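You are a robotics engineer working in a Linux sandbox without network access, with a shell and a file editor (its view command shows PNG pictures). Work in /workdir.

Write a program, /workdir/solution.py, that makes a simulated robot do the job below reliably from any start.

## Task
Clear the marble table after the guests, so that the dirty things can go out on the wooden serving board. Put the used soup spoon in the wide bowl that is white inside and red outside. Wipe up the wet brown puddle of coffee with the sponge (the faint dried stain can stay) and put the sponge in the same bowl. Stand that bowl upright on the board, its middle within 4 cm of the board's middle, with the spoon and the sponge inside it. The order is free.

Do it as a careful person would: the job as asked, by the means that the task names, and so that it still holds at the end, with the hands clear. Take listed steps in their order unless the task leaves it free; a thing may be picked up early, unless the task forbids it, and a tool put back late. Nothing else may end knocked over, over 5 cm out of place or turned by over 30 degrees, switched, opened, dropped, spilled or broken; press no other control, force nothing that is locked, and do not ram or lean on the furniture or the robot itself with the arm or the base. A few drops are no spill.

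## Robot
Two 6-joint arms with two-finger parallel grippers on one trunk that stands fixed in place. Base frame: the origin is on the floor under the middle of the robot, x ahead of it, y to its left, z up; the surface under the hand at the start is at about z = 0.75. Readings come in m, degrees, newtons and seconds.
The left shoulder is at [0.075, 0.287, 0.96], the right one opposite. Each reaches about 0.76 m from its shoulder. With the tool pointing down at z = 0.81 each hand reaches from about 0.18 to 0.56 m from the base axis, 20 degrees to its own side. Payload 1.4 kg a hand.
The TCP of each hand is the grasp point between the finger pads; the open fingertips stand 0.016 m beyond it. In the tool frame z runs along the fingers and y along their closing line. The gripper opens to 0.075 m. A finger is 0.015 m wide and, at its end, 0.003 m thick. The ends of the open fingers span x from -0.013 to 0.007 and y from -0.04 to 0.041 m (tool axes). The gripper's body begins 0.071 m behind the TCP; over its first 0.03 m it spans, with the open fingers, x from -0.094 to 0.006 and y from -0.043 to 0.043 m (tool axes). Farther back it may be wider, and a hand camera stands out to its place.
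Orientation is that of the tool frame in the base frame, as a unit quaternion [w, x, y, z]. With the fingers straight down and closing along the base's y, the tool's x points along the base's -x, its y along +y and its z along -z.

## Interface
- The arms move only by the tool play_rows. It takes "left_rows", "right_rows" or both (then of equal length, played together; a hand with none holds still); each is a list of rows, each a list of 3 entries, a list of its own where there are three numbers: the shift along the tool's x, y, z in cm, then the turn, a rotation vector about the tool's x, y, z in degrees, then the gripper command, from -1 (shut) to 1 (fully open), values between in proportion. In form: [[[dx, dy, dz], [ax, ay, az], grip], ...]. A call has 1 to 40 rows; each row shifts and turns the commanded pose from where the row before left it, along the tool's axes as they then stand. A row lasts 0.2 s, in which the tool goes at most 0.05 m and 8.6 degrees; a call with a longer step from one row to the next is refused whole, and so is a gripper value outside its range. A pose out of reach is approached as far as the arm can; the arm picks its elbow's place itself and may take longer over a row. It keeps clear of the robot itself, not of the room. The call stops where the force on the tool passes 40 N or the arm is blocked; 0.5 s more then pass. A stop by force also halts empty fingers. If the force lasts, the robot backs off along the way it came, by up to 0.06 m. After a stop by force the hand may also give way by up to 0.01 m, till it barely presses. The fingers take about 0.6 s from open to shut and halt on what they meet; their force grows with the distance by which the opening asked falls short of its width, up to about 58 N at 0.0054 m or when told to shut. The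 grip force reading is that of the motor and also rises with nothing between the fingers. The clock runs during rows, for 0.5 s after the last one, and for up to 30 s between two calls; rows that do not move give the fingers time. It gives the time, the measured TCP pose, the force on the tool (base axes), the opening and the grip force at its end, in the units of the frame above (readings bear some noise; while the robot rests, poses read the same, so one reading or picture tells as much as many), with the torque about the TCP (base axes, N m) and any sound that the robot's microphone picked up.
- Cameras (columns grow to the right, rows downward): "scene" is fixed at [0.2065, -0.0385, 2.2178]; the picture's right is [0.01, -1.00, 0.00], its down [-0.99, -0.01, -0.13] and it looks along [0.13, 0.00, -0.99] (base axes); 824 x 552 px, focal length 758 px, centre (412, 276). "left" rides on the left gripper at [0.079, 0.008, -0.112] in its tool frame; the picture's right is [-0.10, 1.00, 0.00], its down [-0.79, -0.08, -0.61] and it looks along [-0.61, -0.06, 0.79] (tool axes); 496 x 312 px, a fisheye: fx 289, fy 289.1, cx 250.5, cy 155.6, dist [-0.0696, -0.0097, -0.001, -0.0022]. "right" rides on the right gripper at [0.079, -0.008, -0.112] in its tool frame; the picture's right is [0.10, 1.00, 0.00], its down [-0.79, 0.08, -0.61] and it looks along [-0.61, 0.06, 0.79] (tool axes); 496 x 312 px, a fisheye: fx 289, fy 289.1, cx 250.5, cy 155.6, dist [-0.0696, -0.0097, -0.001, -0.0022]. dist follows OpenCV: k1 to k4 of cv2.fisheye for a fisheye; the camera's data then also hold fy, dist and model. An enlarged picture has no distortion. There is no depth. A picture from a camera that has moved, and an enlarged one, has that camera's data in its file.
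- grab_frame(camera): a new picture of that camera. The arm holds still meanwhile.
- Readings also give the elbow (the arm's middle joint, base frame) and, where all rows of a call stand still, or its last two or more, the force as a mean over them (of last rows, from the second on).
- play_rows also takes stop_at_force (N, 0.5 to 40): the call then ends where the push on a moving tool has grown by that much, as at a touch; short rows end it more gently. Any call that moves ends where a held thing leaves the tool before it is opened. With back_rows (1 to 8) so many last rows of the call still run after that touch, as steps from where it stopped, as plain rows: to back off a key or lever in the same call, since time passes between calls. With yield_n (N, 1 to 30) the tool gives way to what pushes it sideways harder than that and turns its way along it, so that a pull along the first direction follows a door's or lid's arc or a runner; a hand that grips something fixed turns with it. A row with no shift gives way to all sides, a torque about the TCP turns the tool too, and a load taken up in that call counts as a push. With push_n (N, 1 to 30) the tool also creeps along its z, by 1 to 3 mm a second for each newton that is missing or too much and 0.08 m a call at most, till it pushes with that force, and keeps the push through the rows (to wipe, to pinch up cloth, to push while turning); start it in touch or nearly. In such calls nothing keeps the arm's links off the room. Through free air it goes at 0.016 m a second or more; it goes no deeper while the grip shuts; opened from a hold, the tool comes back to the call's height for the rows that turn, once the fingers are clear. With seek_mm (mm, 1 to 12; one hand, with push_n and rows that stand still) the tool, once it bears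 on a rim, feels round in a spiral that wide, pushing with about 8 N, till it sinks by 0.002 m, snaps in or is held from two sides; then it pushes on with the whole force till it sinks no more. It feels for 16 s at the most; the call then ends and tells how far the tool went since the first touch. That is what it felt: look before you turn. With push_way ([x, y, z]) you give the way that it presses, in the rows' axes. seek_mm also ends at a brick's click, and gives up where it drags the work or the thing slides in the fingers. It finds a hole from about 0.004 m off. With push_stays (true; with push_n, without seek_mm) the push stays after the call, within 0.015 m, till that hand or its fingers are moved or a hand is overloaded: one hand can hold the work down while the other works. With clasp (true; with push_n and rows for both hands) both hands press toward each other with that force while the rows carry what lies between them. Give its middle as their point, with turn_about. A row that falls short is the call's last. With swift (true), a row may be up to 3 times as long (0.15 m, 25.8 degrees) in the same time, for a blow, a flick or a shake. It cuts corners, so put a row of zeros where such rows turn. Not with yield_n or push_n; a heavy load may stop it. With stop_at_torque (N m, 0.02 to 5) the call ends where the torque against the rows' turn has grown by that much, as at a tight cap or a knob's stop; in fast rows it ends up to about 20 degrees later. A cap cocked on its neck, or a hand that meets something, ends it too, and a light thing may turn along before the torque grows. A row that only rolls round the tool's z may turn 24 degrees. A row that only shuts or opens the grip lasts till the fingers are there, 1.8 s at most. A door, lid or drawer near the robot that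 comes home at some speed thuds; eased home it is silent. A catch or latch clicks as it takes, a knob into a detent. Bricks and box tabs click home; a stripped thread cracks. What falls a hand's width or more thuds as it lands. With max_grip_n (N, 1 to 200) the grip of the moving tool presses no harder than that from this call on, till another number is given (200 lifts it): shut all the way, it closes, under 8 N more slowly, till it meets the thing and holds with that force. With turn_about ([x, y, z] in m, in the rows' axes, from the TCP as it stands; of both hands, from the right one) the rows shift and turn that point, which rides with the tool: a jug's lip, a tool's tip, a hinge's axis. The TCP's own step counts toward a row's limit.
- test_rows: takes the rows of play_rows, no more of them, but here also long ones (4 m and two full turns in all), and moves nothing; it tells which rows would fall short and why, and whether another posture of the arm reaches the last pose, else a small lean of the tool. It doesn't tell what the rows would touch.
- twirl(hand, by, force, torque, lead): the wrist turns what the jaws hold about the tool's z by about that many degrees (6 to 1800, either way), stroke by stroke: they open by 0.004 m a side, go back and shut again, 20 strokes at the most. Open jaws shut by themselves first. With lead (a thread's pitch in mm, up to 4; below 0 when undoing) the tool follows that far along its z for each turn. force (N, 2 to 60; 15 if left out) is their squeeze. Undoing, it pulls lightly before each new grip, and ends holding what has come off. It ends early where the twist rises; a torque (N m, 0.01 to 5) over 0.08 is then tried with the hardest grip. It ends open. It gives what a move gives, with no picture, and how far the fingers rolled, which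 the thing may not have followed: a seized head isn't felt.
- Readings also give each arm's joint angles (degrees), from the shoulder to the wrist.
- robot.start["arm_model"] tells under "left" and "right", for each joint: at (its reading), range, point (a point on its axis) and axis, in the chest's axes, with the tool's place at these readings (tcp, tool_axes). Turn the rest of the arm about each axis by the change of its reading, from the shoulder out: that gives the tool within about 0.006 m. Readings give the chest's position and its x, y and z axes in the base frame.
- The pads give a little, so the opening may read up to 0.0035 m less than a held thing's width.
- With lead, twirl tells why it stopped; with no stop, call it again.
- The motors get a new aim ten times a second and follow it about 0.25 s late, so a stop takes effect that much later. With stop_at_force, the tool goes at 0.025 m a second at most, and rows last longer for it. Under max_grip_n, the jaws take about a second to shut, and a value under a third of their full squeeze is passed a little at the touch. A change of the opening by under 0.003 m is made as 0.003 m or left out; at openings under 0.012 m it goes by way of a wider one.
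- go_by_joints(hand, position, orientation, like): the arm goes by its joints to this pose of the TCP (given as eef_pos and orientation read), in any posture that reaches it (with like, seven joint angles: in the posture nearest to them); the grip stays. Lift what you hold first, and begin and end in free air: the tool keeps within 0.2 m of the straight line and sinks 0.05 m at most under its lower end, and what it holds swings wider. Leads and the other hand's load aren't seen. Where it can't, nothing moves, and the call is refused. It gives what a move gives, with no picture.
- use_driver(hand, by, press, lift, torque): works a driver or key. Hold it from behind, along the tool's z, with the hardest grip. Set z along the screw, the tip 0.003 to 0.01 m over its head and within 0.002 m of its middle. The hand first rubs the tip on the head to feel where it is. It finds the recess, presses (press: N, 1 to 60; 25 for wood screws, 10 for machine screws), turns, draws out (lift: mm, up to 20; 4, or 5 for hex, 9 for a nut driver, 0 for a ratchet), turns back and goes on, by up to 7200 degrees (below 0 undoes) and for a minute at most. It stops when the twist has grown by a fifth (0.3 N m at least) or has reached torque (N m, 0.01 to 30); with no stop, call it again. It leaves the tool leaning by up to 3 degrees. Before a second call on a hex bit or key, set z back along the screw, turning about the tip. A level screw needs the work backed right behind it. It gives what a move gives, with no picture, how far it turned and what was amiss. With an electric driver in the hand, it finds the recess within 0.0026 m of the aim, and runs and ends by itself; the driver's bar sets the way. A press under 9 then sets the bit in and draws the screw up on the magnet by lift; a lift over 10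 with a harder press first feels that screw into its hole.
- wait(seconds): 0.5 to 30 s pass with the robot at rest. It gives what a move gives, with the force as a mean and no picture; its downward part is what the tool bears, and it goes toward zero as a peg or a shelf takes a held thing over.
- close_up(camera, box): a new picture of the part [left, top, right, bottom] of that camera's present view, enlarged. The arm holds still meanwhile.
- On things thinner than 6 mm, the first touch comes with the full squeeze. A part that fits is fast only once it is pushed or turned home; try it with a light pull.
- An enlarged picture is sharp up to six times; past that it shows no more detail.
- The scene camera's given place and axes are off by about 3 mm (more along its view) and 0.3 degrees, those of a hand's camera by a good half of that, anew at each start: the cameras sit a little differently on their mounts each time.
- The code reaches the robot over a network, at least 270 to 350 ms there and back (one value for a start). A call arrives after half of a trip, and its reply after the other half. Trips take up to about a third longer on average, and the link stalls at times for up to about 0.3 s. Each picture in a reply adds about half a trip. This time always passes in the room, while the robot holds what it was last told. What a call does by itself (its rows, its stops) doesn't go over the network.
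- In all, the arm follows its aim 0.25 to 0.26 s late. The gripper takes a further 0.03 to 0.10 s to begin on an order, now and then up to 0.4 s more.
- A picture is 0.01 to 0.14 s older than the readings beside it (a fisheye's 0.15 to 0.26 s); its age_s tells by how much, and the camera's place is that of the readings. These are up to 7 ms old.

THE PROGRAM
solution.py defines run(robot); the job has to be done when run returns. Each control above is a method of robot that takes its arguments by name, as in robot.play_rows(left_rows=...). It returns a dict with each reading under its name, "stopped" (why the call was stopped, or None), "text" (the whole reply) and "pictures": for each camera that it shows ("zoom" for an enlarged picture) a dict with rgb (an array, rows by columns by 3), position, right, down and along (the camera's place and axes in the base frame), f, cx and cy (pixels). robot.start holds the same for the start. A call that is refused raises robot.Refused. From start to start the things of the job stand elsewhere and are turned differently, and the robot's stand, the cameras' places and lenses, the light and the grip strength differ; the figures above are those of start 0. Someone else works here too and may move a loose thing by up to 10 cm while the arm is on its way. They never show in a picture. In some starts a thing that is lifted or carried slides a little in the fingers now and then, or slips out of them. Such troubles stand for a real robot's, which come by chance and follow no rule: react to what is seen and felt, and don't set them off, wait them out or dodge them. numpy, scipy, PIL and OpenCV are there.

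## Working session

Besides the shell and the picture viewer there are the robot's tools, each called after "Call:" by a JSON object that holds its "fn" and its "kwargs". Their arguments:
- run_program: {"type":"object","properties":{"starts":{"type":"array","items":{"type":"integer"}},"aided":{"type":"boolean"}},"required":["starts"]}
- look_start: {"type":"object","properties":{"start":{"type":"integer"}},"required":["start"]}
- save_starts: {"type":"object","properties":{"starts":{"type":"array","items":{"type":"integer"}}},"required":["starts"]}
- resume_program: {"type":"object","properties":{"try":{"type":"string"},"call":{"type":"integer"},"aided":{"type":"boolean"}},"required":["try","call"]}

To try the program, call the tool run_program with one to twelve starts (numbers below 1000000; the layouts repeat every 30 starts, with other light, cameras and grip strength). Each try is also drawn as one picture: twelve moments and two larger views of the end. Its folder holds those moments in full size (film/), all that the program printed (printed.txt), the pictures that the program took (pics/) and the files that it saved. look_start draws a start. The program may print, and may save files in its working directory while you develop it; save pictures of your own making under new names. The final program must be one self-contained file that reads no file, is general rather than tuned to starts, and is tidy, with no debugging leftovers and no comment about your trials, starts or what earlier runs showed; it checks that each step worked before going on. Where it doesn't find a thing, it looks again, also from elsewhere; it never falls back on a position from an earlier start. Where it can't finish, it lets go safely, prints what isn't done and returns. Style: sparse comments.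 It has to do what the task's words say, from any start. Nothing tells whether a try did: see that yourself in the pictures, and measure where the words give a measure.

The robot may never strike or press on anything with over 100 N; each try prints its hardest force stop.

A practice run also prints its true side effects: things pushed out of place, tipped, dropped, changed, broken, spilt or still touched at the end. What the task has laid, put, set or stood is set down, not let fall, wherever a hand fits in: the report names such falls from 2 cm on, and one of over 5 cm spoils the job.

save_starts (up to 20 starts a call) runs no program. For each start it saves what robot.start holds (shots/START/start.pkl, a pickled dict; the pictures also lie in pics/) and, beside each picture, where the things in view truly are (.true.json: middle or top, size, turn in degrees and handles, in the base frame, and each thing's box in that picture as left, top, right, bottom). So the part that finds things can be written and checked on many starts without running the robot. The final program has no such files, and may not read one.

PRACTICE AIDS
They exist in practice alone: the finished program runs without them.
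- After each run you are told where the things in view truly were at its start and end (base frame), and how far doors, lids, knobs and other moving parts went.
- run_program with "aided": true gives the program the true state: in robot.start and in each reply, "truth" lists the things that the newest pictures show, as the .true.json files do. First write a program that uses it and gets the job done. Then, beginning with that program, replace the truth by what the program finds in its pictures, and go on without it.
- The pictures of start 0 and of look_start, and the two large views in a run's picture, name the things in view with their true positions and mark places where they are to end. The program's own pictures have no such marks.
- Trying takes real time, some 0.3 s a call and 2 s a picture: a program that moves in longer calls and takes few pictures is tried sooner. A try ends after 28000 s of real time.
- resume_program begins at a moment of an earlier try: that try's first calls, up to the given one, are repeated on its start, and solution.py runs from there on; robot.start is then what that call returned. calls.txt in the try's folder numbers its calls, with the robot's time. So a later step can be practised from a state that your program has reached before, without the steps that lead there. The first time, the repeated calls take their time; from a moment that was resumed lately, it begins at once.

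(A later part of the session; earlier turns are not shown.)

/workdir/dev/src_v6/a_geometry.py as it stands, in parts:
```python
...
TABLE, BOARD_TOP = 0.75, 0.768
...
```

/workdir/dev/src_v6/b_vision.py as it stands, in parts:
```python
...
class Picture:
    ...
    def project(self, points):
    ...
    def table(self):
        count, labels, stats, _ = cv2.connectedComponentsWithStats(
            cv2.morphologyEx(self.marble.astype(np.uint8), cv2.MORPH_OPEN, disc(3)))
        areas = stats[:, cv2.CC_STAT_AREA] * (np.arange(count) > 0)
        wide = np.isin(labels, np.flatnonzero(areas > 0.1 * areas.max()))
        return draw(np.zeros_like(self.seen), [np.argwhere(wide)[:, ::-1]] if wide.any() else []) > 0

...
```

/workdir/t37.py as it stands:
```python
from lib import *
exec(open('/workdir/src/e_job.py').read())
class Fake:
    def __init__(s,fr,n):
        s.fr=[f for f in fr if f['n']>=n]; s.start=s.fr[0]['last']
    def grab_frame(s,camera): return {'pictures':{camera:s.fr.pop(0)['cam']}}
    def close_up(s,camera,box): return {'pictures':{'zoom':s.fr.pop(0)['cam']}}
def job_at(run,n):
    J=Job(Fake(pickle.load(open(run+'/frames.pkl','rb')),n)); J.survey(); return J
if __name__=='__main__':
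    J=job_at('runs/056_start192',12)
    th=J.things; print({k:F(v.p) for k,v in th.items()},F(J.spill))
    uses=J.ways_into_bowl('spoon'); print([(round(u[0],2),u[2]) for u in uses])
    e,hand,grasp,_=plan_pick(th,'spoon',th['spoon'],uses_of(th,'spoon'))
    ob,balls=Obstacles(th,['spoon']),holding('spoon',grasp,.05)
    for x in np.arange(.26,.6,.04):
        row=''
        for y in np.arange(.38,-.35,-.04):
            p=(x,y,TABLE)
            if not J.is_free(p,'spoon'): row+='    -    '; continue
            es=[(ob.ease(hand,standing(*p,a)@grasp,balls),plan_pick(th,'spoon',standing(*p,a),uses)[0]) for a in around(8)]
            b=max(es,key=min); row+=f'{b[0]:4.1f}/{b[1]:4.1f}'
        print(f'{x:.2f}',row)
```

```bash
cd /workdir && cat src/a_geometry.py src/b_vision.py src/c_arm.py
```

```text
"""Clears the table: spoon and sponge into the bowl, puddle wiped up, bowl onto the board."""
import re
from itertools import product

import cv2
import numpy as np
from scipy.ndimage import median_filter, uniform_filter1d
from scipy.spatial import cKDTree
from scipy.spatial.transform import Rotation

TABLE, BOARD_TOP = 0.75, 0.768
RIM_RADIUS, RIM_HEIGHT = 0.095, 0.085
UP = np.array([0.0, 0.0, 1.0])
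DOWN = np.diag([-1.0, 1.0, -1.0])
SIDE = {'left': 1, 'right': -1}
UPPER, FORE, FORE_BEND = 0.264, np.hypot(0.245, 0.06), np.arctan2(0.06, 0.245)
WRIST, HAND = 0.074, np.array([0.044, 0.0, 0.1663])
Q_MIN = np.radians([-148, -88, 2, -88, -88, -118])
Q_MAX = np.radians([173, 118, 175, 83, 88, 118])
STIFFNESS = np.array([80.0, 80.0, 80.0, 10.0, 10.0, 10.0])
FRICTION = np.radians([0.2, 0.62, 0.42, 0.28, 0.4, 0.26])
OPEN = 0.075


class Setback(Exception):
    """A step did not go as planned; the table has to be looked at anew."""


# ---------------------------------------------------------------- geometry

def rx(a):
    c, s = np.cos(a), np.sin(a)
    return np.array([[1.0, 0, 0], [0, c, -s], [0, s, c]])


def ry(a):
    c, s = np.cos(a), np.sin(a)
    return np.array([[c, 0, s], [0, 1.0, 0], [-s, 0, c]])


def rz(a):
    c, s = np.cos(a), np.sin(a)
    return np.array([[c, -s, 0], [s, c, 0], [0, 0, 1.0]])


def heading(a):
    return np.array([np.cos(a), np.sin(a), 0.0])


def wrap(a):
    return (a + np.pi) % (2 * np.pi) - np.pi


def apart(a, b):
    return np.hypot(a[0] - b[0], a[1] - b[1])


def around(n):
    return np.arange(n) * 2 * np.pi / n


def best_of(candidates):
    return max(candidates, key=lambda candidate: candidate[0], default=(-9.0,) + (None,) * 3)


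class Pose:
    def __init__(self, p, R):
        self.p, self.R = np.array(p, float), R

    def __matmul__(self, other):
        return Pose(self.p + self.R @ other.p, self.R @ other.R)

    def __add__(self, shift):
        return Pose(self.p + shift, self.R)

    def inverse(self):
        return Pose(-self.R.T @ self.p, self.R.T)

    def carry(self, points):
        return self.p + points @ self.R.T

    def back(self, distance):
        return self + -distance * self.R[:, 2]

    def steps_to(self, other, step):
        spin = Rotation.from_matrix(self.R.T @ other.R).as_rotvec()
        n = int(max(np.linalg.norm(other.p - self.p) / step, np.linalg.norm(spin) / min(0.14, 5 * step))) + 1
        return [Pose(self.p + (other.p - self.p) * t, self.R @ Rotation.from_rotvec(spin * t).as_matrix())
                for t in np.arange(1, n + 1) / n]

    @property
    def yaw(self):
        return np.arctan2(self.R[1, 0], self.R[0, 0])


def foot(hand):
    return np.array([0.06, 0.3 * SIDE[hand], 0.96])


def links(hand, q):
    """The elbow, the two joints of the wrist and the tool's pose."""
    fore = q[1] + q[2] - np.pi / 2
    pitch = fore + q[3]
    chain = [[0.02, 0, 0] + UPPER * ry(q[1])[:, 2], FORE * ry(fore - FORE_BEND)[:, 0], WRIST * ry(pitch)[:, 0]]
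    joints = foot(hand) + np.cumsum(chain, 0) @ rz(q[0]).T
    R = rz(q[0]) @ ry(pitch - np.pi / 2) @ rx(q[4]) @ rz(q[5]) @ DOWN
    return joints, Pose(joints[2] + R @ HAND, R)


def posture(hand, pose):
    """The joint angles for a pose, and how far (m) it lies inside the arm's range."""
    w = pose.p - pose.R @ HAND - foot(hand)
    swing = np.arctan2(w[1], w[0])
    M = rz(-swing) @ pose.R @ DOWN
    pitch = np.arctan2(M[0, 2], M[2, 2]) + np.pi / 2
    r, z = np.hypot(w[0], w[1]) - 0.02 - WRIST * np.cos(pitch), w[2] + WRIST * np.sin(pitch)
    d = np.hypot(r, z)
    inner, rise, tilt = np.clip([(UPPER ** 2 + FORE ** 2 - d * d) / (2 * UPPER * FORE),
                                 (UPPER ** 2 + d * d - FORE ** 2) / (2 * UPPER * d), -M[1, 2]], -1, 1)
    shoulder, elbow = np.arctan2(r, z) - np.arccos(rise), np.pi - np.arccos(inner) + FORE_BEND
    q = np.array([swing, shoulder, elbow, wrap(pitch - shoulder - elbow + np.pi / 2),
                  np.arcsin(tilt), np.arctan2(M[1, 0], M[1, 1])])
    return q, min(UPPER + FORE - d, 0.2 * np.minimum(q - Q_MIN, Q_MAX - q).min())


def hand_balls(width):
    """The gripper as balls (x, y, z, radius) in the tool frame."""
    rods = [((-0.044, 0, -0.1, 0.032), (-0.044, 0, -0.175, 0.042), 4),
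            ((0.0, 0, -0.12, 0.012), (0.088, 0, -0.118, 0.02), 5)]
    rods += [((-0.078, y, -0.074, 0.018), (-0.008, y, -0.074, 0.018), 4) for y in (-0.029, 0, 0.029)]
    rods += [((0.001, s * (width / 2 + 0.001), 0.012, 0.004), (x, s * (width / 2 + 0.014), -0.048, 0.014), 8)
             for s in (-1, 1) for x in (-0.005, -0.032, -0.06)]
    return np.vstack([np.linspace(*rod) for rod in rods])


def arm_balls(hand, q, in_hand):
    joints, tool = links(hand, q)
    arm = np.vstack([np.linspace(joints[0], joints[1], 8), joints[1:].mean(0)])
    return np.vstack([tool.carry(in_hand[:, :3]), arm]), np.r_[in_hand[:, 3], np.full(len(arm), 0.042)]


def loop(a, b, z, power=2.0, x=0.0, n=40):
    c, s = np.cos(around(n)), np.sin(around(n))
    r = (np.abs(c / a) ** power + np.abs(s / b) ** power) ** (-1 / power)
    return np.column_stack([x + r * c, r * s, np.full(n, z)])


def bowl_radius(height):
    return np.interp(height, [0, 0.008, 0.02, 0.04, 0.06, RIM_HEIGHT], [0.031, 0.032, 0.046, 0.064, 0.079, RIM_RADIUS])


# Each thing is a list of convex parts, given by points round the middle of its underside.
SHAPES = {
    'bowl': [np.vstack([loop(bowl_radius(h), bowl_radius(h), h) for h in np.linspace(0, RIM_HEIGHT, 9)])],
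    'board': [np.vstack([loop(0.16 * k, 0.077 * k, 0.014, 2.8, n=64) for k in (1, 0.8, 0.6, 0.4, 0.2)])],
    'sponge': [np.vstack([loop(0.045 * k, 0.031 * k, z, 8, n=32) for k, z in ((1, 0.002), (1, 0.031), (0.5, 0.032))])],
    'sponge on edge': [np.vstack([loop(0.045, 0.016, z, 8, n=32) for z in (0.002, 0.062)])],
    'spoon': [loop(0.0225, 0.0225, 0.01, x=0.066, n=16),
              np.vstack([np.linspace((-0.087, 0.006 * s, 0.003), (0.044, 0.003 * s, 0.016), 12) for s in (-1, 1)])],
}


def standing(x, y, z, yaw=0.0):
    return Pose((x, y, z), rz(yaw))


def points_of(name, pose):
    return pose.carry(np.vstack(SHAPES[name]))


def holding(name, grasp, width, radius=0.003):
    """The gripper's balls together with those of a thing in it."""
    thing = points_of(name, grasp.inverse())
    return np.vstack([hand_balls(width), np.column_stack([thing, np.full(len(thing), radius)])])


# ---------------------------------------------------------------- vision

def tints(rgb):
    f = np.log(rgb.astype(np.float32) + 4)
    return np.stack([f[..., 0] - f[..., 1], f[..., 2] - f[..., 1], f[..., 1]], -1)


def disc(radius):
    return cv2.getStructuringElement(cv2.MORPH_ELLIPSE, (2 * int(radius) + 1,) * 2)


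def draw(canvas, parts):
    for part in parts:
        cv2.fillConvexPoly(canvas, cv2.convexHull(np.round(part * 16).astype(np.int32)), 1, shift=4)
    return canvas


class Picture:
    """A camera picture, with its colours taken relative to the marble's."""

    def __init__(self, cam, arms=()):
        self.cam = cam
        self.rgb = cv2.GaussianBlur(cam['rgb'], (0, 0), 0.6)
        tint = tints(self.rgb)
        olive = (tint[..., 1] < -0.15) & (np.abs(tint[..., 0]) < 0.22) & (tint[..., 2] > np.log(45))
        marble = np.median(tint[olive], 0) if olive.mean() > 0.03 else (0.0, -0.29, 4.8)
        self.red, self.blue, self.light = np.moveaxis(tint - marble, -1, 0)
        self.marble = (np.abs(self.red) < 0.24) & (np.abs(self.blue + 0.05) < 0.18) & (self.light > -0.9)
        self.seen = np.ones(olive.shape, np.uint8)
        for centres, radii in arms:
            ahead = (centres - cam['position']) @ cam['along'] > 0.04
            sizes = radii * cam['f'] / np.linalg.norm(centres - cam['position'], axis=1)
            for at, size in zip(self.project(centres[ahead]), sizes[ahead]):
                cv2.circle(self.seen, (int(at[0]), int(at[1])), int(1.1 * size + 6), 0, -1)

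    def project(self, points):
        cam = self.cam
        d = points - cam['position']
        x, y, z = d @ cam['right'], d @ cam['down'], d @ cam['along']
        if cam.get('model') != 'fisheye':
            return np.stack([cam['cx'] + cam['f'] * x / z, cam['cy'] + cam['f'] * y / z], -1)
        r = np.hypot(x, y) + 1e-9
        t = np.minimum(np.arctan2(r, z), 1.3)
        t = t * np.polyval([*cam['dist'][::-1], 1], t * t)
        return np.stack([cam['cx'] + cam['f'] * t * x / r, cam['cy'] + cam['fy'] * t * y / r], -1)

    def from_above(self, image, centre, half, cell, tilt=np.eye(3)):
        """An image laid onto a level (or tilted) plane: its cells' values and places."""
        t = np.arange(-half, half + cell / 2, cell)
        places = centre + t[None, :, None] * tilt[:, 0] + t[:, None, None] * tilt[:, 1]
        at = self.project(places).astype(np.float32)
        return cv2.remap(image.astype(np.float32), at[..., 0], at[..., 1], cv2.INTER_LINEAR), places

    def covered(self, things, margin, but=None):
        parts = [self.project(things[name].carry(part)) for name in things if name != but for part in SHAPES[name]]
        return cv2.dilate(draw(np.zeros_like(self.seen), parts), disc(margin)) > 0

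    def table(self):
        count, labels, stats, _ = cv2.connectedComponentsWithStats(
            cv2.morphologyEx(self.marble.astype(np.uint8), cv2.MORPH_OPEN, disc(3)))
        areas = stats[:, cv2.CC_STAT_AREA] * (np.arange(count) > 0)
        wide = np.isin(labels, np.flatnonzero(areas > 0.1 * areas.max()))
        return draw(np.zeros_like(self.seen), [np.argwhere(wide)[:, ::-1]] if wide.any() else []) > 0

    def evidence(self, name, where=True):
        """For each pixel: 1 looks like the thing, -1 cannot be it, 0 does not tell."""
        red, blue, light = self.red, self.blue, self.light
        if name == 'board':
            like, unlike = (red > 0.27) & (blue < 0.25) & (light < -0.5) | (light < -0.9), self.marble
        elif name == 'sponge':
            foam = (blue > 0.42) & (blue < 0.85) & (red < -0.2) & (light > -1.5)
            like, unlike = foam | (red < -0.36) & (light > -1.7), red > -0.25
        else:
            scale = self.cam['f'] / (self.cam['position'][2] - TABLE)
            odd = tints(self.rgb) - tints(cv2.medianBlur(self.rgb, 2 * min(int(0.04 * scale), 50) + 1))
            like = ((odd[..., 1] > 0.11) | (np.abs(odd[..., 2]) > 0.3)) & (red > -0.3) & (blue > 0.08)
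            unlike = ~like
        return (like.astype(np.float32) - (unlike & ~like)) * (self.seen & where)

    def votes(self, name, pose, evidence):
        parts = [self.project(pose.carry(part)) for part in SHAPES[name]]
        low = np.maximum(np.vstack(parts).min(0).astype(int), 0)
        high = np.maximum(np.vstack(parts).max(0).astype(int) + 2, low)
        window = evidence[low[1]:high[1], low[0]:high[0]]
        if not window.size:
            return np.zeros(1)
        return window[draw(np.zeros(window.shape, np.uint8), [part - low for part in parts]) > 0]

    def fit(self, name, guess, evidence, step=0.008):
        """Slides and turns the thing's outline onto the evidence; gives its pose and how well it agrees."""
        moves = np.array(list(product((0, -1, 1), (0, -1, 1), (0, -12, 12))))
        pose = guess
        while step > 0.0004:
            near = [Pose(pose.p + (x, y, 0), rz(turn) @ pose.R) for x, y, turn in step * moves]
            k = np.argmax([self.votes(name, each, evidence).sum() for each in near])
            pose, step = near[k], step if k else step / 2
        votes = self.votes(name, pose, evidence)
        return pose, votes.sum() / max(np.abs(votes).sum(), 0.25 * len(votes), 1)

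    def search(self, name, evidence, centre, half, yaws=None):
        """Finds a thing whose middle lies in a square of the table."""
        cell, n = {'spoon': (0.003, 36), 'board': (0.006, 33)}.get(name, (0.004, 20))
        plan, places = self.from_above(evidence, centre + SHAPES[name][0][:, 2].mean() * UP, half + n * cell, cell)
        found = []
        for yaw in yaws if yaws is not None else around(60) if name == 'spoon' else around(24) / 2:
            parts = [(part @ rz(yaw).T)[:, :2] / cell + n for part in SHAPES[name]]
            shape = draw(np.zeros((2 * n + 1,) * 2, np.float32), parts)
            fringe = cv2.dilate(shape, disc(5)) - cv2.dilate(shape, disc(2))
            score = (cv2.matchTemplate(plan, shape / shape.sum(), cv2.TM_CCORR)
                     - cv2.matchTemplate(np.maximum(plan, 0), fringe / fringe.sum(), cv2.TM_CCORR))
            found.append((score.max(), *places[n:-n, n:-n].reshape(-1, 3)[score.argmax(), :2], yaw))
        _, x, y, yaw = max(found)
        return self.fit(name, standing(x, y, centre[2], yaw), evidence, 0.004)

    def bowl(self, guess, half, pivot=None):
        """Finds the bowl's rim, a round edge with white or sponge inside; gives the bowl's pose and how well it shows.

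        With a pivot, the camera may be off in height and tilted about that point."""
        pale = np.clip((self.blue - 0.17) / 0.07, 0, 1) * (self.red < 0.2) * (self.blue < 0.85)
        inner = np.where(self.evidence('sponge') > 0, 1, pale) * np.where(self.light > -0.35, 1, 0.6)
        inner = np.where(inner > 0, inner, -1 - np.clip(6 * (self.red - 0.2), 0, 2)) * self.seen
        colours = np.dstack([2 * self.red, 2 * self.blue, self.light, self.seen, inner])
        cell, rim = 0.002, guess + RIM_HEIGHT * UP
        pivot, doubt = (rim, 0) if pivot is None else (pivot, 30)
        y, x = np.mgrid[-55:56, -55:56] * cell
        off, angle = np.hypot(x, y) - (RIM_RADIUS - 0.0015), np.arctan2(y, x)
        step = -np.sign(off) * np.clip(1 - np.abs(off) / 0.012, 0, 1)
        step = np.where(step > 0, step / step[step > 0].sum(), -step / step[step < 0].sum()) / 2
        line = np.clip(1 - np.abs(off - 0.001) / 0.004, 0, 1)
        ring = np.dstack([step, *(0.8 * line / line.sum() * f(2 * angle) for f in (np.cos, np.sin))]).astype(np.float32)

        def match(error):
            tilt = rx(0.1 * error[0]) @ ry(0.1 * error[1])
            centre = pivot + tilt @ (rim - pivot) + 0.018 * error[2] * UP
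            plan, places = self.from_above(colours, centre, half + 0.11, cell, tilt)
            gy, gx = np.gradient(plan[..., :3], axis=(0, 1))
            weight = (cv2.erode(plan[..., 3], disc(2)) > 0.99) / ((gx ** 2 + gy ** 2).sum(-1) + 0.03 ** 2)
            layers = np.dstack([plan[..., 4], weight * (gx ** 2 - gy ** 2).sum(-1), weight * (2 * gx * gy).sum(-1)])
            places = places[55:-55, 55:-55].reshape(-1, 3)
            score = cv2.matchTemplate(layers, ring, cv2.TM_CCORR).ravel() - doubt * ((places - centre) ** 2).sum(1)
            pose = Pose(places[score.argmax()], tilt).back(RIM_HEIGHT)
            return score.max() - 0.015 * error @ error, error, pose

        found = [match(np.array(error)) for error in product(np.linspace(-1, 1, 5) if doubt else [0], repeat=3)]
        moves = np.vstack([list(product((-1, 1), repeat=3)), np.eye(3), -np.eye(3)])
        for span in (0.3, 0.15, 0.08) if doubt else ():
            found = sorted(found, key=lambda each: -each[0])[:6]
            found += [match(error + span * move) for _, error, _ in found for move in moves]
        sure, _, pose = best_of(found)
        return pose, sure

    def handle(self, bowl):
        """The direction in which a narrow thing crosses the bowl's white wall, and its contrast."""
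        rings = [loop(bowl_radius(h), bowl_radius(h), h, n=180) for h in np.linspace(0.045, 0.074, 10)]
        at = self.project(bowl.p + np.array(rings)).astype(np.float32)
        sponge = cv2.dilate((self.evidence('sponge') > 0).astype(np.uint8), disc(8))
        light, hidden = (cv2.remap(image, at[..., 0], at[..., 1], cv2.INTER_LINEAR) for image in (self.light, sponge))
        odd = np.abs(light - median_filter(light, (1, 21), mode='wrap')) * (hidden == 0)
        contrast = np.percentile(uniform_filter1d(odd, 5, mode='wrap'), 65, axis=0)
        return around(180)[contrast.argmax()], contrast.max()

    def coffee(self, centre, half, where):
        """The patches of coffee in a square of the table, largest first: their areas and points."""
        cell = half / 150
        plan, places = self.from_above((self.red > 0.22) & (self.blue < -0.2) & where, centre, half, cell)
        count, labels = cv2.connectedComponents((plan > 0.5).astype(np.uint8))
        patches = sorted((places[labels == k] for k in range(1, count)), key=len, reverse=True)
        return [(len(patch) * cell ** 2, patch) for patch in patches]


# ---------------------------------------------------------------- arms

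class Obstacles:
    def __init__(self, things, without=()):
        self.tree = cKDTree(np.vstack([points_of(name, pose) for name, pose in things.items() if name not in without]
                                      + [np.zeros((1, 3))]))

    def gap(self, centres, radii):
        trunk = np.linalg.norm(np.maximum(np.abs(centres) - (0.18, 0.37, 0.89), 0), axis=1)
        table = np.where(radii > 0.012, centres[:, 2] - TABLE, 1.0)
        return (np.min([self.tree.query(centres, distance_upper_bound=0.1)[0], trunk, table], 0) - radii).min()

    def ease(self, hand, pose, balls):
        """1 where the arm takes the pose with room to spare, 0 or less where it cannot."""
        q, margin = posture(hand, pose)
        if margin < 0:
            return margin - 2
        return min(margin / 0.04, self.gap(*arm_balls(hand, q, balls)) / 0.02, 1.0)


class Arm:
    """Moves one arm along goal poses, allowing for the give and the friction of its joints."""

    def __init__(self, robot, hand):
        self.robot, self.hand = robot, hand
        self.home = Pose((0.2, 0.45 * SIDE[hand], 1.0), rz(0.8 * SIDE[hand]) @ DOWN)
        self.opening, self.held, self.grasp, self.source = OPEN, None, None, None
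        self.read(robot.start)
        self.restart()

    def read(self, reply):
        w, x, y, z = reply[self.hand + '_orientation']
        self.pose = Pose(reply[self.hand + '_eef_pos'], Rotation.from_quat([x, y, z, w]).as_matrix())
        self.width = reply[self.hand + '_width']

    def restart(self):
        self.goal = self.sent = self.pose
        self.q, self.sense = posture(self.hand, self.pose)[0], np.zeros(6)
        self.trim, self.load = np.zeros(6), 0.0

    def balls(self):
        balls = holding(self.held, self.grasp, self.width, 0.008) if self.held else hand_balls(self.width)
        return arm_balls(self.hand, posture(self.hand, self.pose)[0], balls)

    def command(self, goal, load):
        q = posture(self.hand, goal)[0]
        self.q, self.sense = q, np.clip(self.sense + (q - self.q) / 0.002, -1, 1)
        if load:
            at = self.grasp.inverse().p if self.held else 0.016 * UP
            heights = [links(self.hand, q + dq)[1].carry(at)[2] for dq in np.vstack([np.eye(6) * 1e-3, np.zeros(6)])]
            q = q + load * (np.array(heights[:6]) - heights[6]) / 1e-3 / STIFFNESS
        return links(self.hand, np.clip(q + self.sense * FRICTION + self.trim, Q_MIN + 0.01, Q_MAX - 0.01))[1]

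    def follow(self, goals, load=None, **options):
        load = self.load if load is None else load
        rows, poses = [], []
        for goal, part in zip(goals, np.linspace(self.load, load, len(goals) + 1)[1:]):
            for pose in self.sent.steps_to(self.command(goal, part), 0.048):
                step, self.sent = self.sent.inverse() @ pose, pose
                rows.append([(100 * step.p).tolist(), Rotation.from_matrix(step.R).as_rotvec(degrees=True).tolist(),
                             2 * self.opening / OPEN - 1])
                poses.append(pose)
        self.goal, self.load = goals[-1], load
        for first in range(0, len(rows), 40):
            self.play(rows[first:first + 40], poses[first:first + 40], options)

    def play(self, rows, poses, options):
        reply = self.robot.play_rows(**{self.hand + '_rows': rows}, **options)
        self.read(reply)
        if reply['stopped']:
            self.restart()
            raise Setback(f"the {self.hand} arm was stopped: {reply['stopped']}")
        # A row that is well out of reach ends the call, but stays the commanded pose.
        short = re.search(r'out of reach.*row (\d+)', reply['text'])
        cut = poses[:int(short[1])][-1] if short else poses[-1]
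        if np.linalg.norm(cut.p - self.pose.p) < np.linalg.norm(poses[-1].p - self.pose.p) - 0.01:
            self.restart()
            self.sent = cut
            raise Setback(f'the {self.hand} arm fell short')

    def line(self, goal, step=0.015):
        self.follow(self.goal.steps_to(goal, step))

    def bear(self, load):
        """Takes up a weight (N) without moving; below zero, presses down."""
        self.follow([self.goal] * 5, load)

    def take_up_lag(self):
        """Adds the joints' present lag to the commands that follow; only for free air."""
        lag = posture(self.hand, self.goal)[0] - posture(self.hand, self.pose)[0]
        self.trim = np.clip(self.trim + lag, -0.12, 0.12)

    def touch_down(self, goal, above, below):
        """Feels downward for what should lie at the goal; gives the pose of first touch."""
        lag = free = 0.0
        for height in np.arange(above, -below, -0.006):
            self.line(goal + height * UP, 0.006)
            before, lag = lag, self.pose.p[2] - self.goal.p[2]
            if lag < before + 0.001:
                free = max(lag, 0.0)
            elif height < above and lag > free + 0.0055 + 0.2 * max(height, 0):
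                break
        return self.goal + (self.pose.p[2] - self.goal.p[2]) * UP

    def ease_off(self, touch, height):
        """Rises from a touch by a little, and sinks again by what the joints overshoot."""
        self.line(touch + height * UP)
        excess = self.pose.p[2] - self.goal.p[2]
        if height > 0 and excess > 0.004:
            self.line(self.goal + -excess * UP)

    def jaws(self, opening, **options):
        self.opening = opening
        self.follow([self.goal], **options)

    def travel(self, goal, things, step=0.04):
        """Goes by the joints, raising the shoulder on the way as far as the things demand."""
        obstacles = Obstacles(things, [self.held])
        balls = holding(self.held, self.grasp, self.width) if self.held else hand_balls(max(self.width, self.opening))
        qa, qb = posture(self.hand, self.goal)[0], posture(self.hand, goal)[0]
        t = np.linspace(0, 1, 25)[:, None]
        best = -np.inf
        for rise in np.arange(0, 0.75, 0.07):
            way = qa + (qb - qa) * (t * t * (3 - 2 * t)) - rise * np.sin(np.pi * t) * np.eye(6)[1]
            gaps = np.array([obstacles.gap(*arm_balls(self.hand, q, balls)) for q in way])
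            spare = (gaps - np.minimum(0.03, np.minimum(gaps[0] + 0.1 * t, gaps[-1] + 0.1 * (1 - t))[:, 0])).min()
            if spare > best:
                best, path = spare, way
            if spare > -0.003:
                break
        if best < -0.025:
            raise Setback(f'no free way for the {self.hand} arm')
        poses = [links(self.hand, q)[1] for q in path]
        lengths = np.maximum(np.linalg.norm(np.diff([pose.p for pose in poses], axis=0), axis=1),
                             np.abs(np.diff(path, axis=0)).max(1) / 3)
        along = np.r_[0, np.cumsum(lengths)]
        marks = np.linspace(0, along[-1], int(along[-1] / step) + 2)[1:]
        self.trim = np.zeros(6)
        self.follow([links(self.hand, q)[1] for q in np.transpose([np.interp(marks, along, q) for q in path.T])])

    def check_drift(self):
        """A stop under load leaves the commanded pose unknown; empty and in free air, the hand shows it."""
        drift = self.sent.inverse() @ self.pose
        if np.linalg.norm(drift.p) > 0.018 or Rotation.from_matrix(drift.R).magnitude() > 0.045:
            self.restart()

    def park(self, things):
        if np.linalg.norm(self.pose.p - self.home.p) > 0.03:
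            self.travel(self.home, things)
            self.check_drift()
```

```bash
cd /workdir && cat src/z_spy.py && cat lib.py t36.py fr.py && python3 t37.py && ls runs | tail -30 && ls runs/056_start192
```

```text
# ---- development only
import sys, pickle, inspect, time as _time
_run = run
class Spy:
    def __init__(self, robot):
        self._r = robot; self.start = robot.start; self.Refused = robot.Refused; self.n = 0; self.truth = {}; self.frames = []; self.t = 0; self.shown = {}; self.last = robot.start
    def __getattr__(self, name):
        f = getattr(self._r, name)
        def call(**kw):
            r = f(**kw); self.n += 1; self.t = r.get('time', self.t)
            if 'time' in r: self.last = r
            if r.get('pictures'):
                self.truth = {t['name'].split()[-1] + ('_top' if 'top' in t else ''): t for t in r.get('truth', [])}
                who = [s.function for s in inspect.stack()[2:5]]
                self.frames.append(dict(n=self.n, who=who, cam=list(r['pictures'].values())[0], truth=self.truth, last={k: v for k, v in self.last.items() if k not in ('pictures', 'arm_model')},
                                        things={k: (v.p, v.R) for k, v in JOB.things.items()} if JOB else {}))
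                now = {k: f'{k}{_f(v["centre"], 1000)}' + (f't{v["tilt"]}y{v["yaw"]:.0f}' if 'tilt' in v else f'top{v.get("top_z")}') for k, v in self.truth.items() if 'centre' in v}
                new = [v for k, v in now.items() if self.shown.get(k) != v]; self.shown.update(now)
                print(f'#{self.n} pic {list(r["pictures"])[0]} {who[0]}', *new)
            extra = {k: v for k, v in r.items() if 'sound' in k or 'heard' in k or 'short' in k}
            if extra: print('   !', extra)
            return r
        return call
JOB = None
def _wrap(cls, name, after):
    f = getattr(cls, name)
    def g(self, *a, **k):
        try:
            out = f(self, *a, **k)
        except Setback as e:
            after(self, a, k, e); raise
        after(self, a, k, out); return out
    setattr(cls, name, g)
def _f(v, k=1, d=0): return '[' + ' '.join(f'{x * k:.{d}f}' for x in v) + ']'
def _moved(A, a, k, out):
    s = A.robot; who = [(x.function, x.lineno) for x in inspect.stack()[2:6] if x.function != 'g']
    e = Rotation.from_matrix(A.pose.R @ A.goal.R.T).as_rotvec(degrees=True)
    dq = np.degrees(posture(A.hand, A.pose)[0] - posture(A.hand, A.sent)[0])
    print(f'#{s.n} {s.t:.0f}s {A.hand[0]} {who[0][0]}<{who[1][0]} p{_f(A.pose.p, 1000)} err{_f(A.pose.p - A.goal.p, 1000)} rot{_f(e, 1, 1)} F{_f(s.last[A.hand + "_ft_force"])} w{A.width * 1000:.1f} g{s.last[A.hand + "_grip_force"]:.0f}', out or '')
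_wrap(Arm, 'follow', _moved)
def _seen(J, a, k, out):
    print('== survey', {n: (_f(p.p, 1000), round(np.degrees(p.yaw))) for n, p in J.things.items()}, 'in', J.inside or '', 'coffee', None if J.coffee is None else len(J.coffee), J.forms.get('sponge'), '\n  ', *SURES, out or ''); SURES.clear()
SURES = []
_wrap(Scene, 'survey', _seen)
def _found(P, a, k, out):
    who = inspect.stack()[2].function
    if who in ('sight', 'bowl_is_gone'):
        print(f'   found {_f(out[0].p, 1000)} yaw {np.degrees(out[0].yaw):.0f} shift {_f(out[0].p[:2] - np.array(a[2 if isinstance(a[0], str) else 0])[:2], 1000)} sure {out[1]:.2f}')
    else:
        SURES.append(f"{a[0].replace('sponge on ', '') if isinstance(a[0], str) else 'bowl'}:{out[1]:.2f}")
_wrap(Picture, 'search', _found)
_wrap(Picture, 'bowl', _found)
_wrap(Picture, 'handle', lambda P, a, k, out: SURES.append(f'handle:{out[1]:.2f}'))
FOAM = [False]
def _foam(P, a, k, c):
    print(f'   foam {c.sum()} both {(c & FOAM[0]).sum()} iou {(c & FOAM[0]).sum() / max((c | FOAM[0]).sum(), 1):.2f}'); FOAM[0] = c
_wrap(Scene, 'sponge_at_jaws', _foam)
_wrap(Scene, 'board_is_gone', lambda P, a, k, out: print('   board gone', out))
_init = Job.__init__
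def _new(self, robot):
    global JOB
    _init(self, robot); JOB = self
Job.__init__ = _new
for _n in ('plan_bowl', 'plan_pick', 'plan_drag'):
    def _mk(f, n):
        def g(*a):
            t = _time.process_time(); out = f(*a)
            if n != 'plan_pick' or 'use' in (sys._getframe(1).f_code.co_name, sys._getframe(2).f_code.co_name) and sys._getframe(1).f_code.co_name in ('use', '<genexpr>'):
                print(f'-- {n} {a[1] if n == "plan_pick" else ""} ease {out[0]:.2f} {out[1]} {_time.process_time() - t:.1f}s', f'uses {len(a[3])} best {best_of(a[3])[0]:.2f}' if n == 'plan_pick' else '')
            return out
        return g
    globals()[_n] = _mk(globals()[_n], _n)
def run(robot):
    s = Spy(robot)
    try:
        _run(s)
    finally:
        print('\n' + '.' * 2500)
        pickle.dump(s.frames, open('frames.pkl', 'wb'))
import pickle, json, glob, time, sys
exec(''.join(open(f'/workdir/src/{f}.py').read() for f in ('a_geometry','b_vision','c_arm','d_plan')))
def F(v,k=1000,d=0): return '['+' '.join(f'{x*k:.{d}f}' for x in v)+']'
def tool_of(last,hand):
    w,x,y,z=last[hand+'_orientation']; return Pose(last[hand+'_eef_pos'],Rotation.from_quat([x,y,z,w]).as_matrix())
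def balls_of(last):
    return [arm_balls(h,posture(h,tool_of(last,h))[0],hand_balls(last[h+'_width'])) for h in SIDE]
def overlay(P,name,pose,im=None,col=(0,255,255)):
    if im is None:
        im=P.cam['rgb'][...,::-1].copy()
        cv2.drawContours(im,cv2.findContours(P.seen,cv2.RETR_LIST,cv2.CHAIN_APPROX_NONE)[0],-1,(255,128,0),1)
    for part in SHAPES[name]:
        cv2.polylines(im,[cv2.convexHull(P.project(pose.carry(part)).round().astype(np.int32))],True,col,1)
    return im
def sheet(ims,cols,H=250,out='/workdir/view/z.png'):
    ims=[cv2.resize(im,(int(im.shape[1]*H/im.shape[0]),H),interpolation=cv2.INTER_AREA) for im in ims]
    rows=[np.hstack(ims[i:i+cols]) for i in range(0,len(ims),cols)]; W=max(r.shape[1] for r in rows)
    cv2.imwrite(out,np.vstack([np.pad(r,((0,0),(0,W-r.shape[1]),(0,0))) for r in rows]))
def label(im,t): cv2.putText(im,str(t),(3,16),0,0.6,(0,255,255),2); return im
def true_pose(T,name):
    v=T[name]
    if name=='sponge':
        k=np.array(v['corners'])[:,:2]; d=max((k[1]-k[0],k[2]-k[1]),key=np.linalg.norm); y=np.arctan2(d[1],d[0]); z=v['centre'][2]-.016
    else: y=np.radians(v['yaw']); z=v['centre'][2]-v['size'][2]/2
    return standing(*v['centre'][:2],z,y)
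def cam_of(png):
    c=json.load(open(png[:-4]+'.json')); c={k:(np.array(v) if isinstance(v,list) else v) for k,v in c.items()}
    c['rgb']=cv2.imread(png)[...,::-1].copy(); return c
from lib import *
run=sys.argv[1]; ims=[]
fr=pickle.load(open(run+'/frames.pkl','rb'))
for f in [x for x in fr if str(x['n']) in sys.argv[2:]]:
    P=Picture(f['cam']); im=P.cam['rgb'][...,::-1].copy()
    tint=tints(P.rgb); olive = (tint[..., 1] < -0.15) & (np.abs(tint[..., 0]) < 0.22) & (tint[..., 2] > np.log(45))
    print(f['n'],olive.mean().round(3),np.median(tint[olive],0).round(2) if olive.any() else '', [np.round([a[v,u] for a in (P.red,P.blue,P.light)],2).tolist() for u,v in ((250,60),(250,120),(250,170))])
    cv2.drawContours(im,cv2.findContours((P.evidence('sponge')>0).astype(np.uint8),cv2.RETR_LIST,cv2.CHAIN_APPROX_NONE)[0],-1,(0,255,255),1)
    ims.append(label(im,f'{f["n"]}'))
sheet(ims,3,312)
from lib import *
# usage: fr.py run cols height n...  raw frames
fr=pickle.load(open(sys.argv[1]+'/frames.pkl','rb')); d={str(f['n']):f for f in fr}
sheet([label(d[n]['cam']['rgb'][...,::-1].copy(),n) for n in sys.argv[4:]],int(sys.argv[2]),int(sys.argv[3]))
{'bowl': '[544 20 750]', 'board': '[727 -121 750]', 'sponge': '[473 281 750]', 'spoon': '[446 -68 750]'} [323 132 750]
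[(np.float64(0.19), 'left'), (np.float64(0.15), 'left'), (np.float64(0.53), 'left'), (np.float64(0.55), 'left'), (np.float64(0.58), 'left'), (np.float64(0.07), 'right'), (np.float64(0.2), 'right'), (np.float64(0.07), 'right'), (np.float64(0.45), 'right')]
0.26     -        -        -        -        -        -        -        -        -        -        -        -        -        -        -        -        -        -        -    
0.30     -        -        -        -        -        -        -        -        -        -        -        -        -        -        -        -        -        -        -    
0.34     -        -        -        -        -        -        -        -        -        -        -        -        -        -        -        -        -        -        -    
0.38     -        -        -        -        -        -        -        -        -        -        -        -        -        -        -        -        -        -        -    
0.42     -        -        -        -        -        -        -        -        -        -        -        -        -        -        -        -        -        -        -    
0.46     -        -        -        -        -        -        -        -        -        -        -        -        -        -        -        -        -        -        -    
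0.50     -        -        -        -        -        -        -        -        -        -        -        -        -        -        -        -        -        -        -    
0.54     -        -        -        -        -        -        -        -        -        -        -        -        -        -        -        -        -        -        -    
0.58 -2.2/-2.1    -        -        -        -        -        -        -        -        -        -        -        -        -        -        -        -        -        -    
047_start133
047_start134
047_start135
047_start136
047_start137
047_start138
047_start139
047_start158
047_start159
047_start160
048_start104
049_start132
050_start104
051_start132
052_start132
053_start132
054_start104
055_start132
056_start150
056_start151
056_start152
056_start153
056_start154
056_start155
056_start156
056_start157
056_start161
056_start162
056_start163
056_start192
calls.txt
film
film.png
frames.pkl
pics
printed.txt
solution.py
```

```bash
cd /workdir && python3 - <<'E'
from t37 import *
J=job_at('runs/056_start192',12)
im=J.overview.cam['rgb'][...,::-1].copy()
cv2.drawContours(im,cv2.findContours(J.table.astype(np.uint8),cv2.RETR_LIST,cv2.CHAIN_APPROX_NONE)[0],-1,(255,128,0),1)
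for x in np.arange(.2,.81,.1):
  for y in np.arange(-.4,.41,.1):
    u,v=J.overview.project(np.array([x,y,TABLE])).astype(int); cv2.circle(im,(u,v),2,(0,0,255),-1)
    if abs(y)<.01: cv2.putText(im,f'{x:.1f}',(u+3,v),0,.4,(0,0,255))
cv2.imwrite('view/z.png',cv2.resize(im,None,fx=1.4,fy=1.4))
E
grep -E '^(==|--)' runs/056_start192/printed.txt | head -40
```

```text
== survey {'bowl': ('[544 20 750]', 0), 'board': ('[727 -121 750]', 55), 'sponge': ('[472 281 750]', 165), 'spoon': ('[397 -98 750]', -64)} in  coffee 6110 sponge 
-- plan_pick spoon ease 1.00 right 0.0s uses 24 best 1.00
-- plan_pick spoon ease 0.53 left 0.0s uses 9 best 0.58
== survey {'bowl': ('[544 20 750]', 0), 'board': ('[727 -121 750]', 55), 'sponge': ('[473 281 750]', 165), 'spoon': ('[446 -68 750]', -73)} in  coffee 6112 sponge 
-- plan_pick spoon ease 0.49 right 0.0s uses 24 best 1.00
-- plan_pick spoon ease -0.63 right 0.0s uses 9 best 0.58
== survey {'bowl': ('[544 20 750]', 0), 'board': ('[727 -121 750]', 55), 'sponge': ('[472 281 750]', 164), 'spoon': ('[446 -68 750]', -73)} in  coffee 6109 sponge 
-- plan_pick spoon ease 0.49 right 0.0s uses 24 best 1.00
-- plan_pick spoon ease -0.63 right 0.0s uses 9 best 0.58
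== survey {'bowl': ('[544 20 750]', 0), 'board': ('[727 -121 750]', 55), 'sponge': ('[473 281 750]', 165), 'spoon': ('[448 -65 750]', -72)} in  coffee 6109 sponge 
-- plan_pick spoon ease 0.31 right 0.0s uses 24 best 1.00
-- plan_pick spoon ease -0.69 left 0.0s uses 9 best 0.58
== survey {'bowl': ('[544 20 750]', 0), 'board': ('[727 -121 750]', 55), 'sponge': ('[472 281 750]', 164), 'spoon': ('[447 -65 750]', -73)} in  coffee 6107 sponge 
-- plan_pick spoon ease 0.36 right 0.0s uses 24 best 1.00
-- plan_pick spoon ease -0.68 right 0.0s uses 9 best 0.58
== survey {'bowl': ('[544 20 750]', 0), 'board': ('[727 -121 750]', 55), 'sponge': ('[473 281 750]', 165), 'spoon': ('[447 -64 750]', -73)} in  coffee 6111 sponge 
-- plan_pick spoon ease 0.34 right 0.0s uses 24 best 1.00
-- plan_pick spoon ease -0.71 right 0.0s uses 9 best 0.58
== survey {'bowl': ('[544 20 750]', 0), 'board': ('[727 -121 750]', 55), 'sponge': ('[473 281 750]', 165), 'spoon': ('[447 -63 750]', -73)} in  coffee 6113 sponge 
-- plan_pick spoon ease 0.25 right 0.0s uses 24 best 1.00
-- plan_pick spoon ease -0.69 right 0.0s uses 9 best 0.58
== survey {'bowl': ('[544 20 750]', 0), 'board': ('[727 -121 750]', 55), 'sponge': ('[472 281 750]', 164), 'spoon': ('[447 -60 750]', -74)} in  coffee 6111 sponge 
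-- plan_pick sponge ease 1.00 left 0.0s uses 16 best 1.00
-- plan_pick sponge ease 0.72 left 0.0s uses 10 best 0.93
== survey {'bowl': ('[544 20 750]', 0), 'board': ('[727 -121 750]', 55), 'sponge': ('[291 271 750]', 92), 'spoon': ('[447 -60 750]', -74)} in  coffee None sponge 
-- plan_pick sponge ease 1.00 left 0.0s uses 16 best 1.00
-- plan_pick sponge ease 0.88 left 0.0s uses 12 best 0.88
== survey {'bowl': ('[544 20 750]', 0), 'board': ('[727 -121 750]', 55), 'sponge': ('[551 15 795]', 152), 'spoon': ('[447 -61 750]', -74)} in {'sponge'} coffee None sponge 
```

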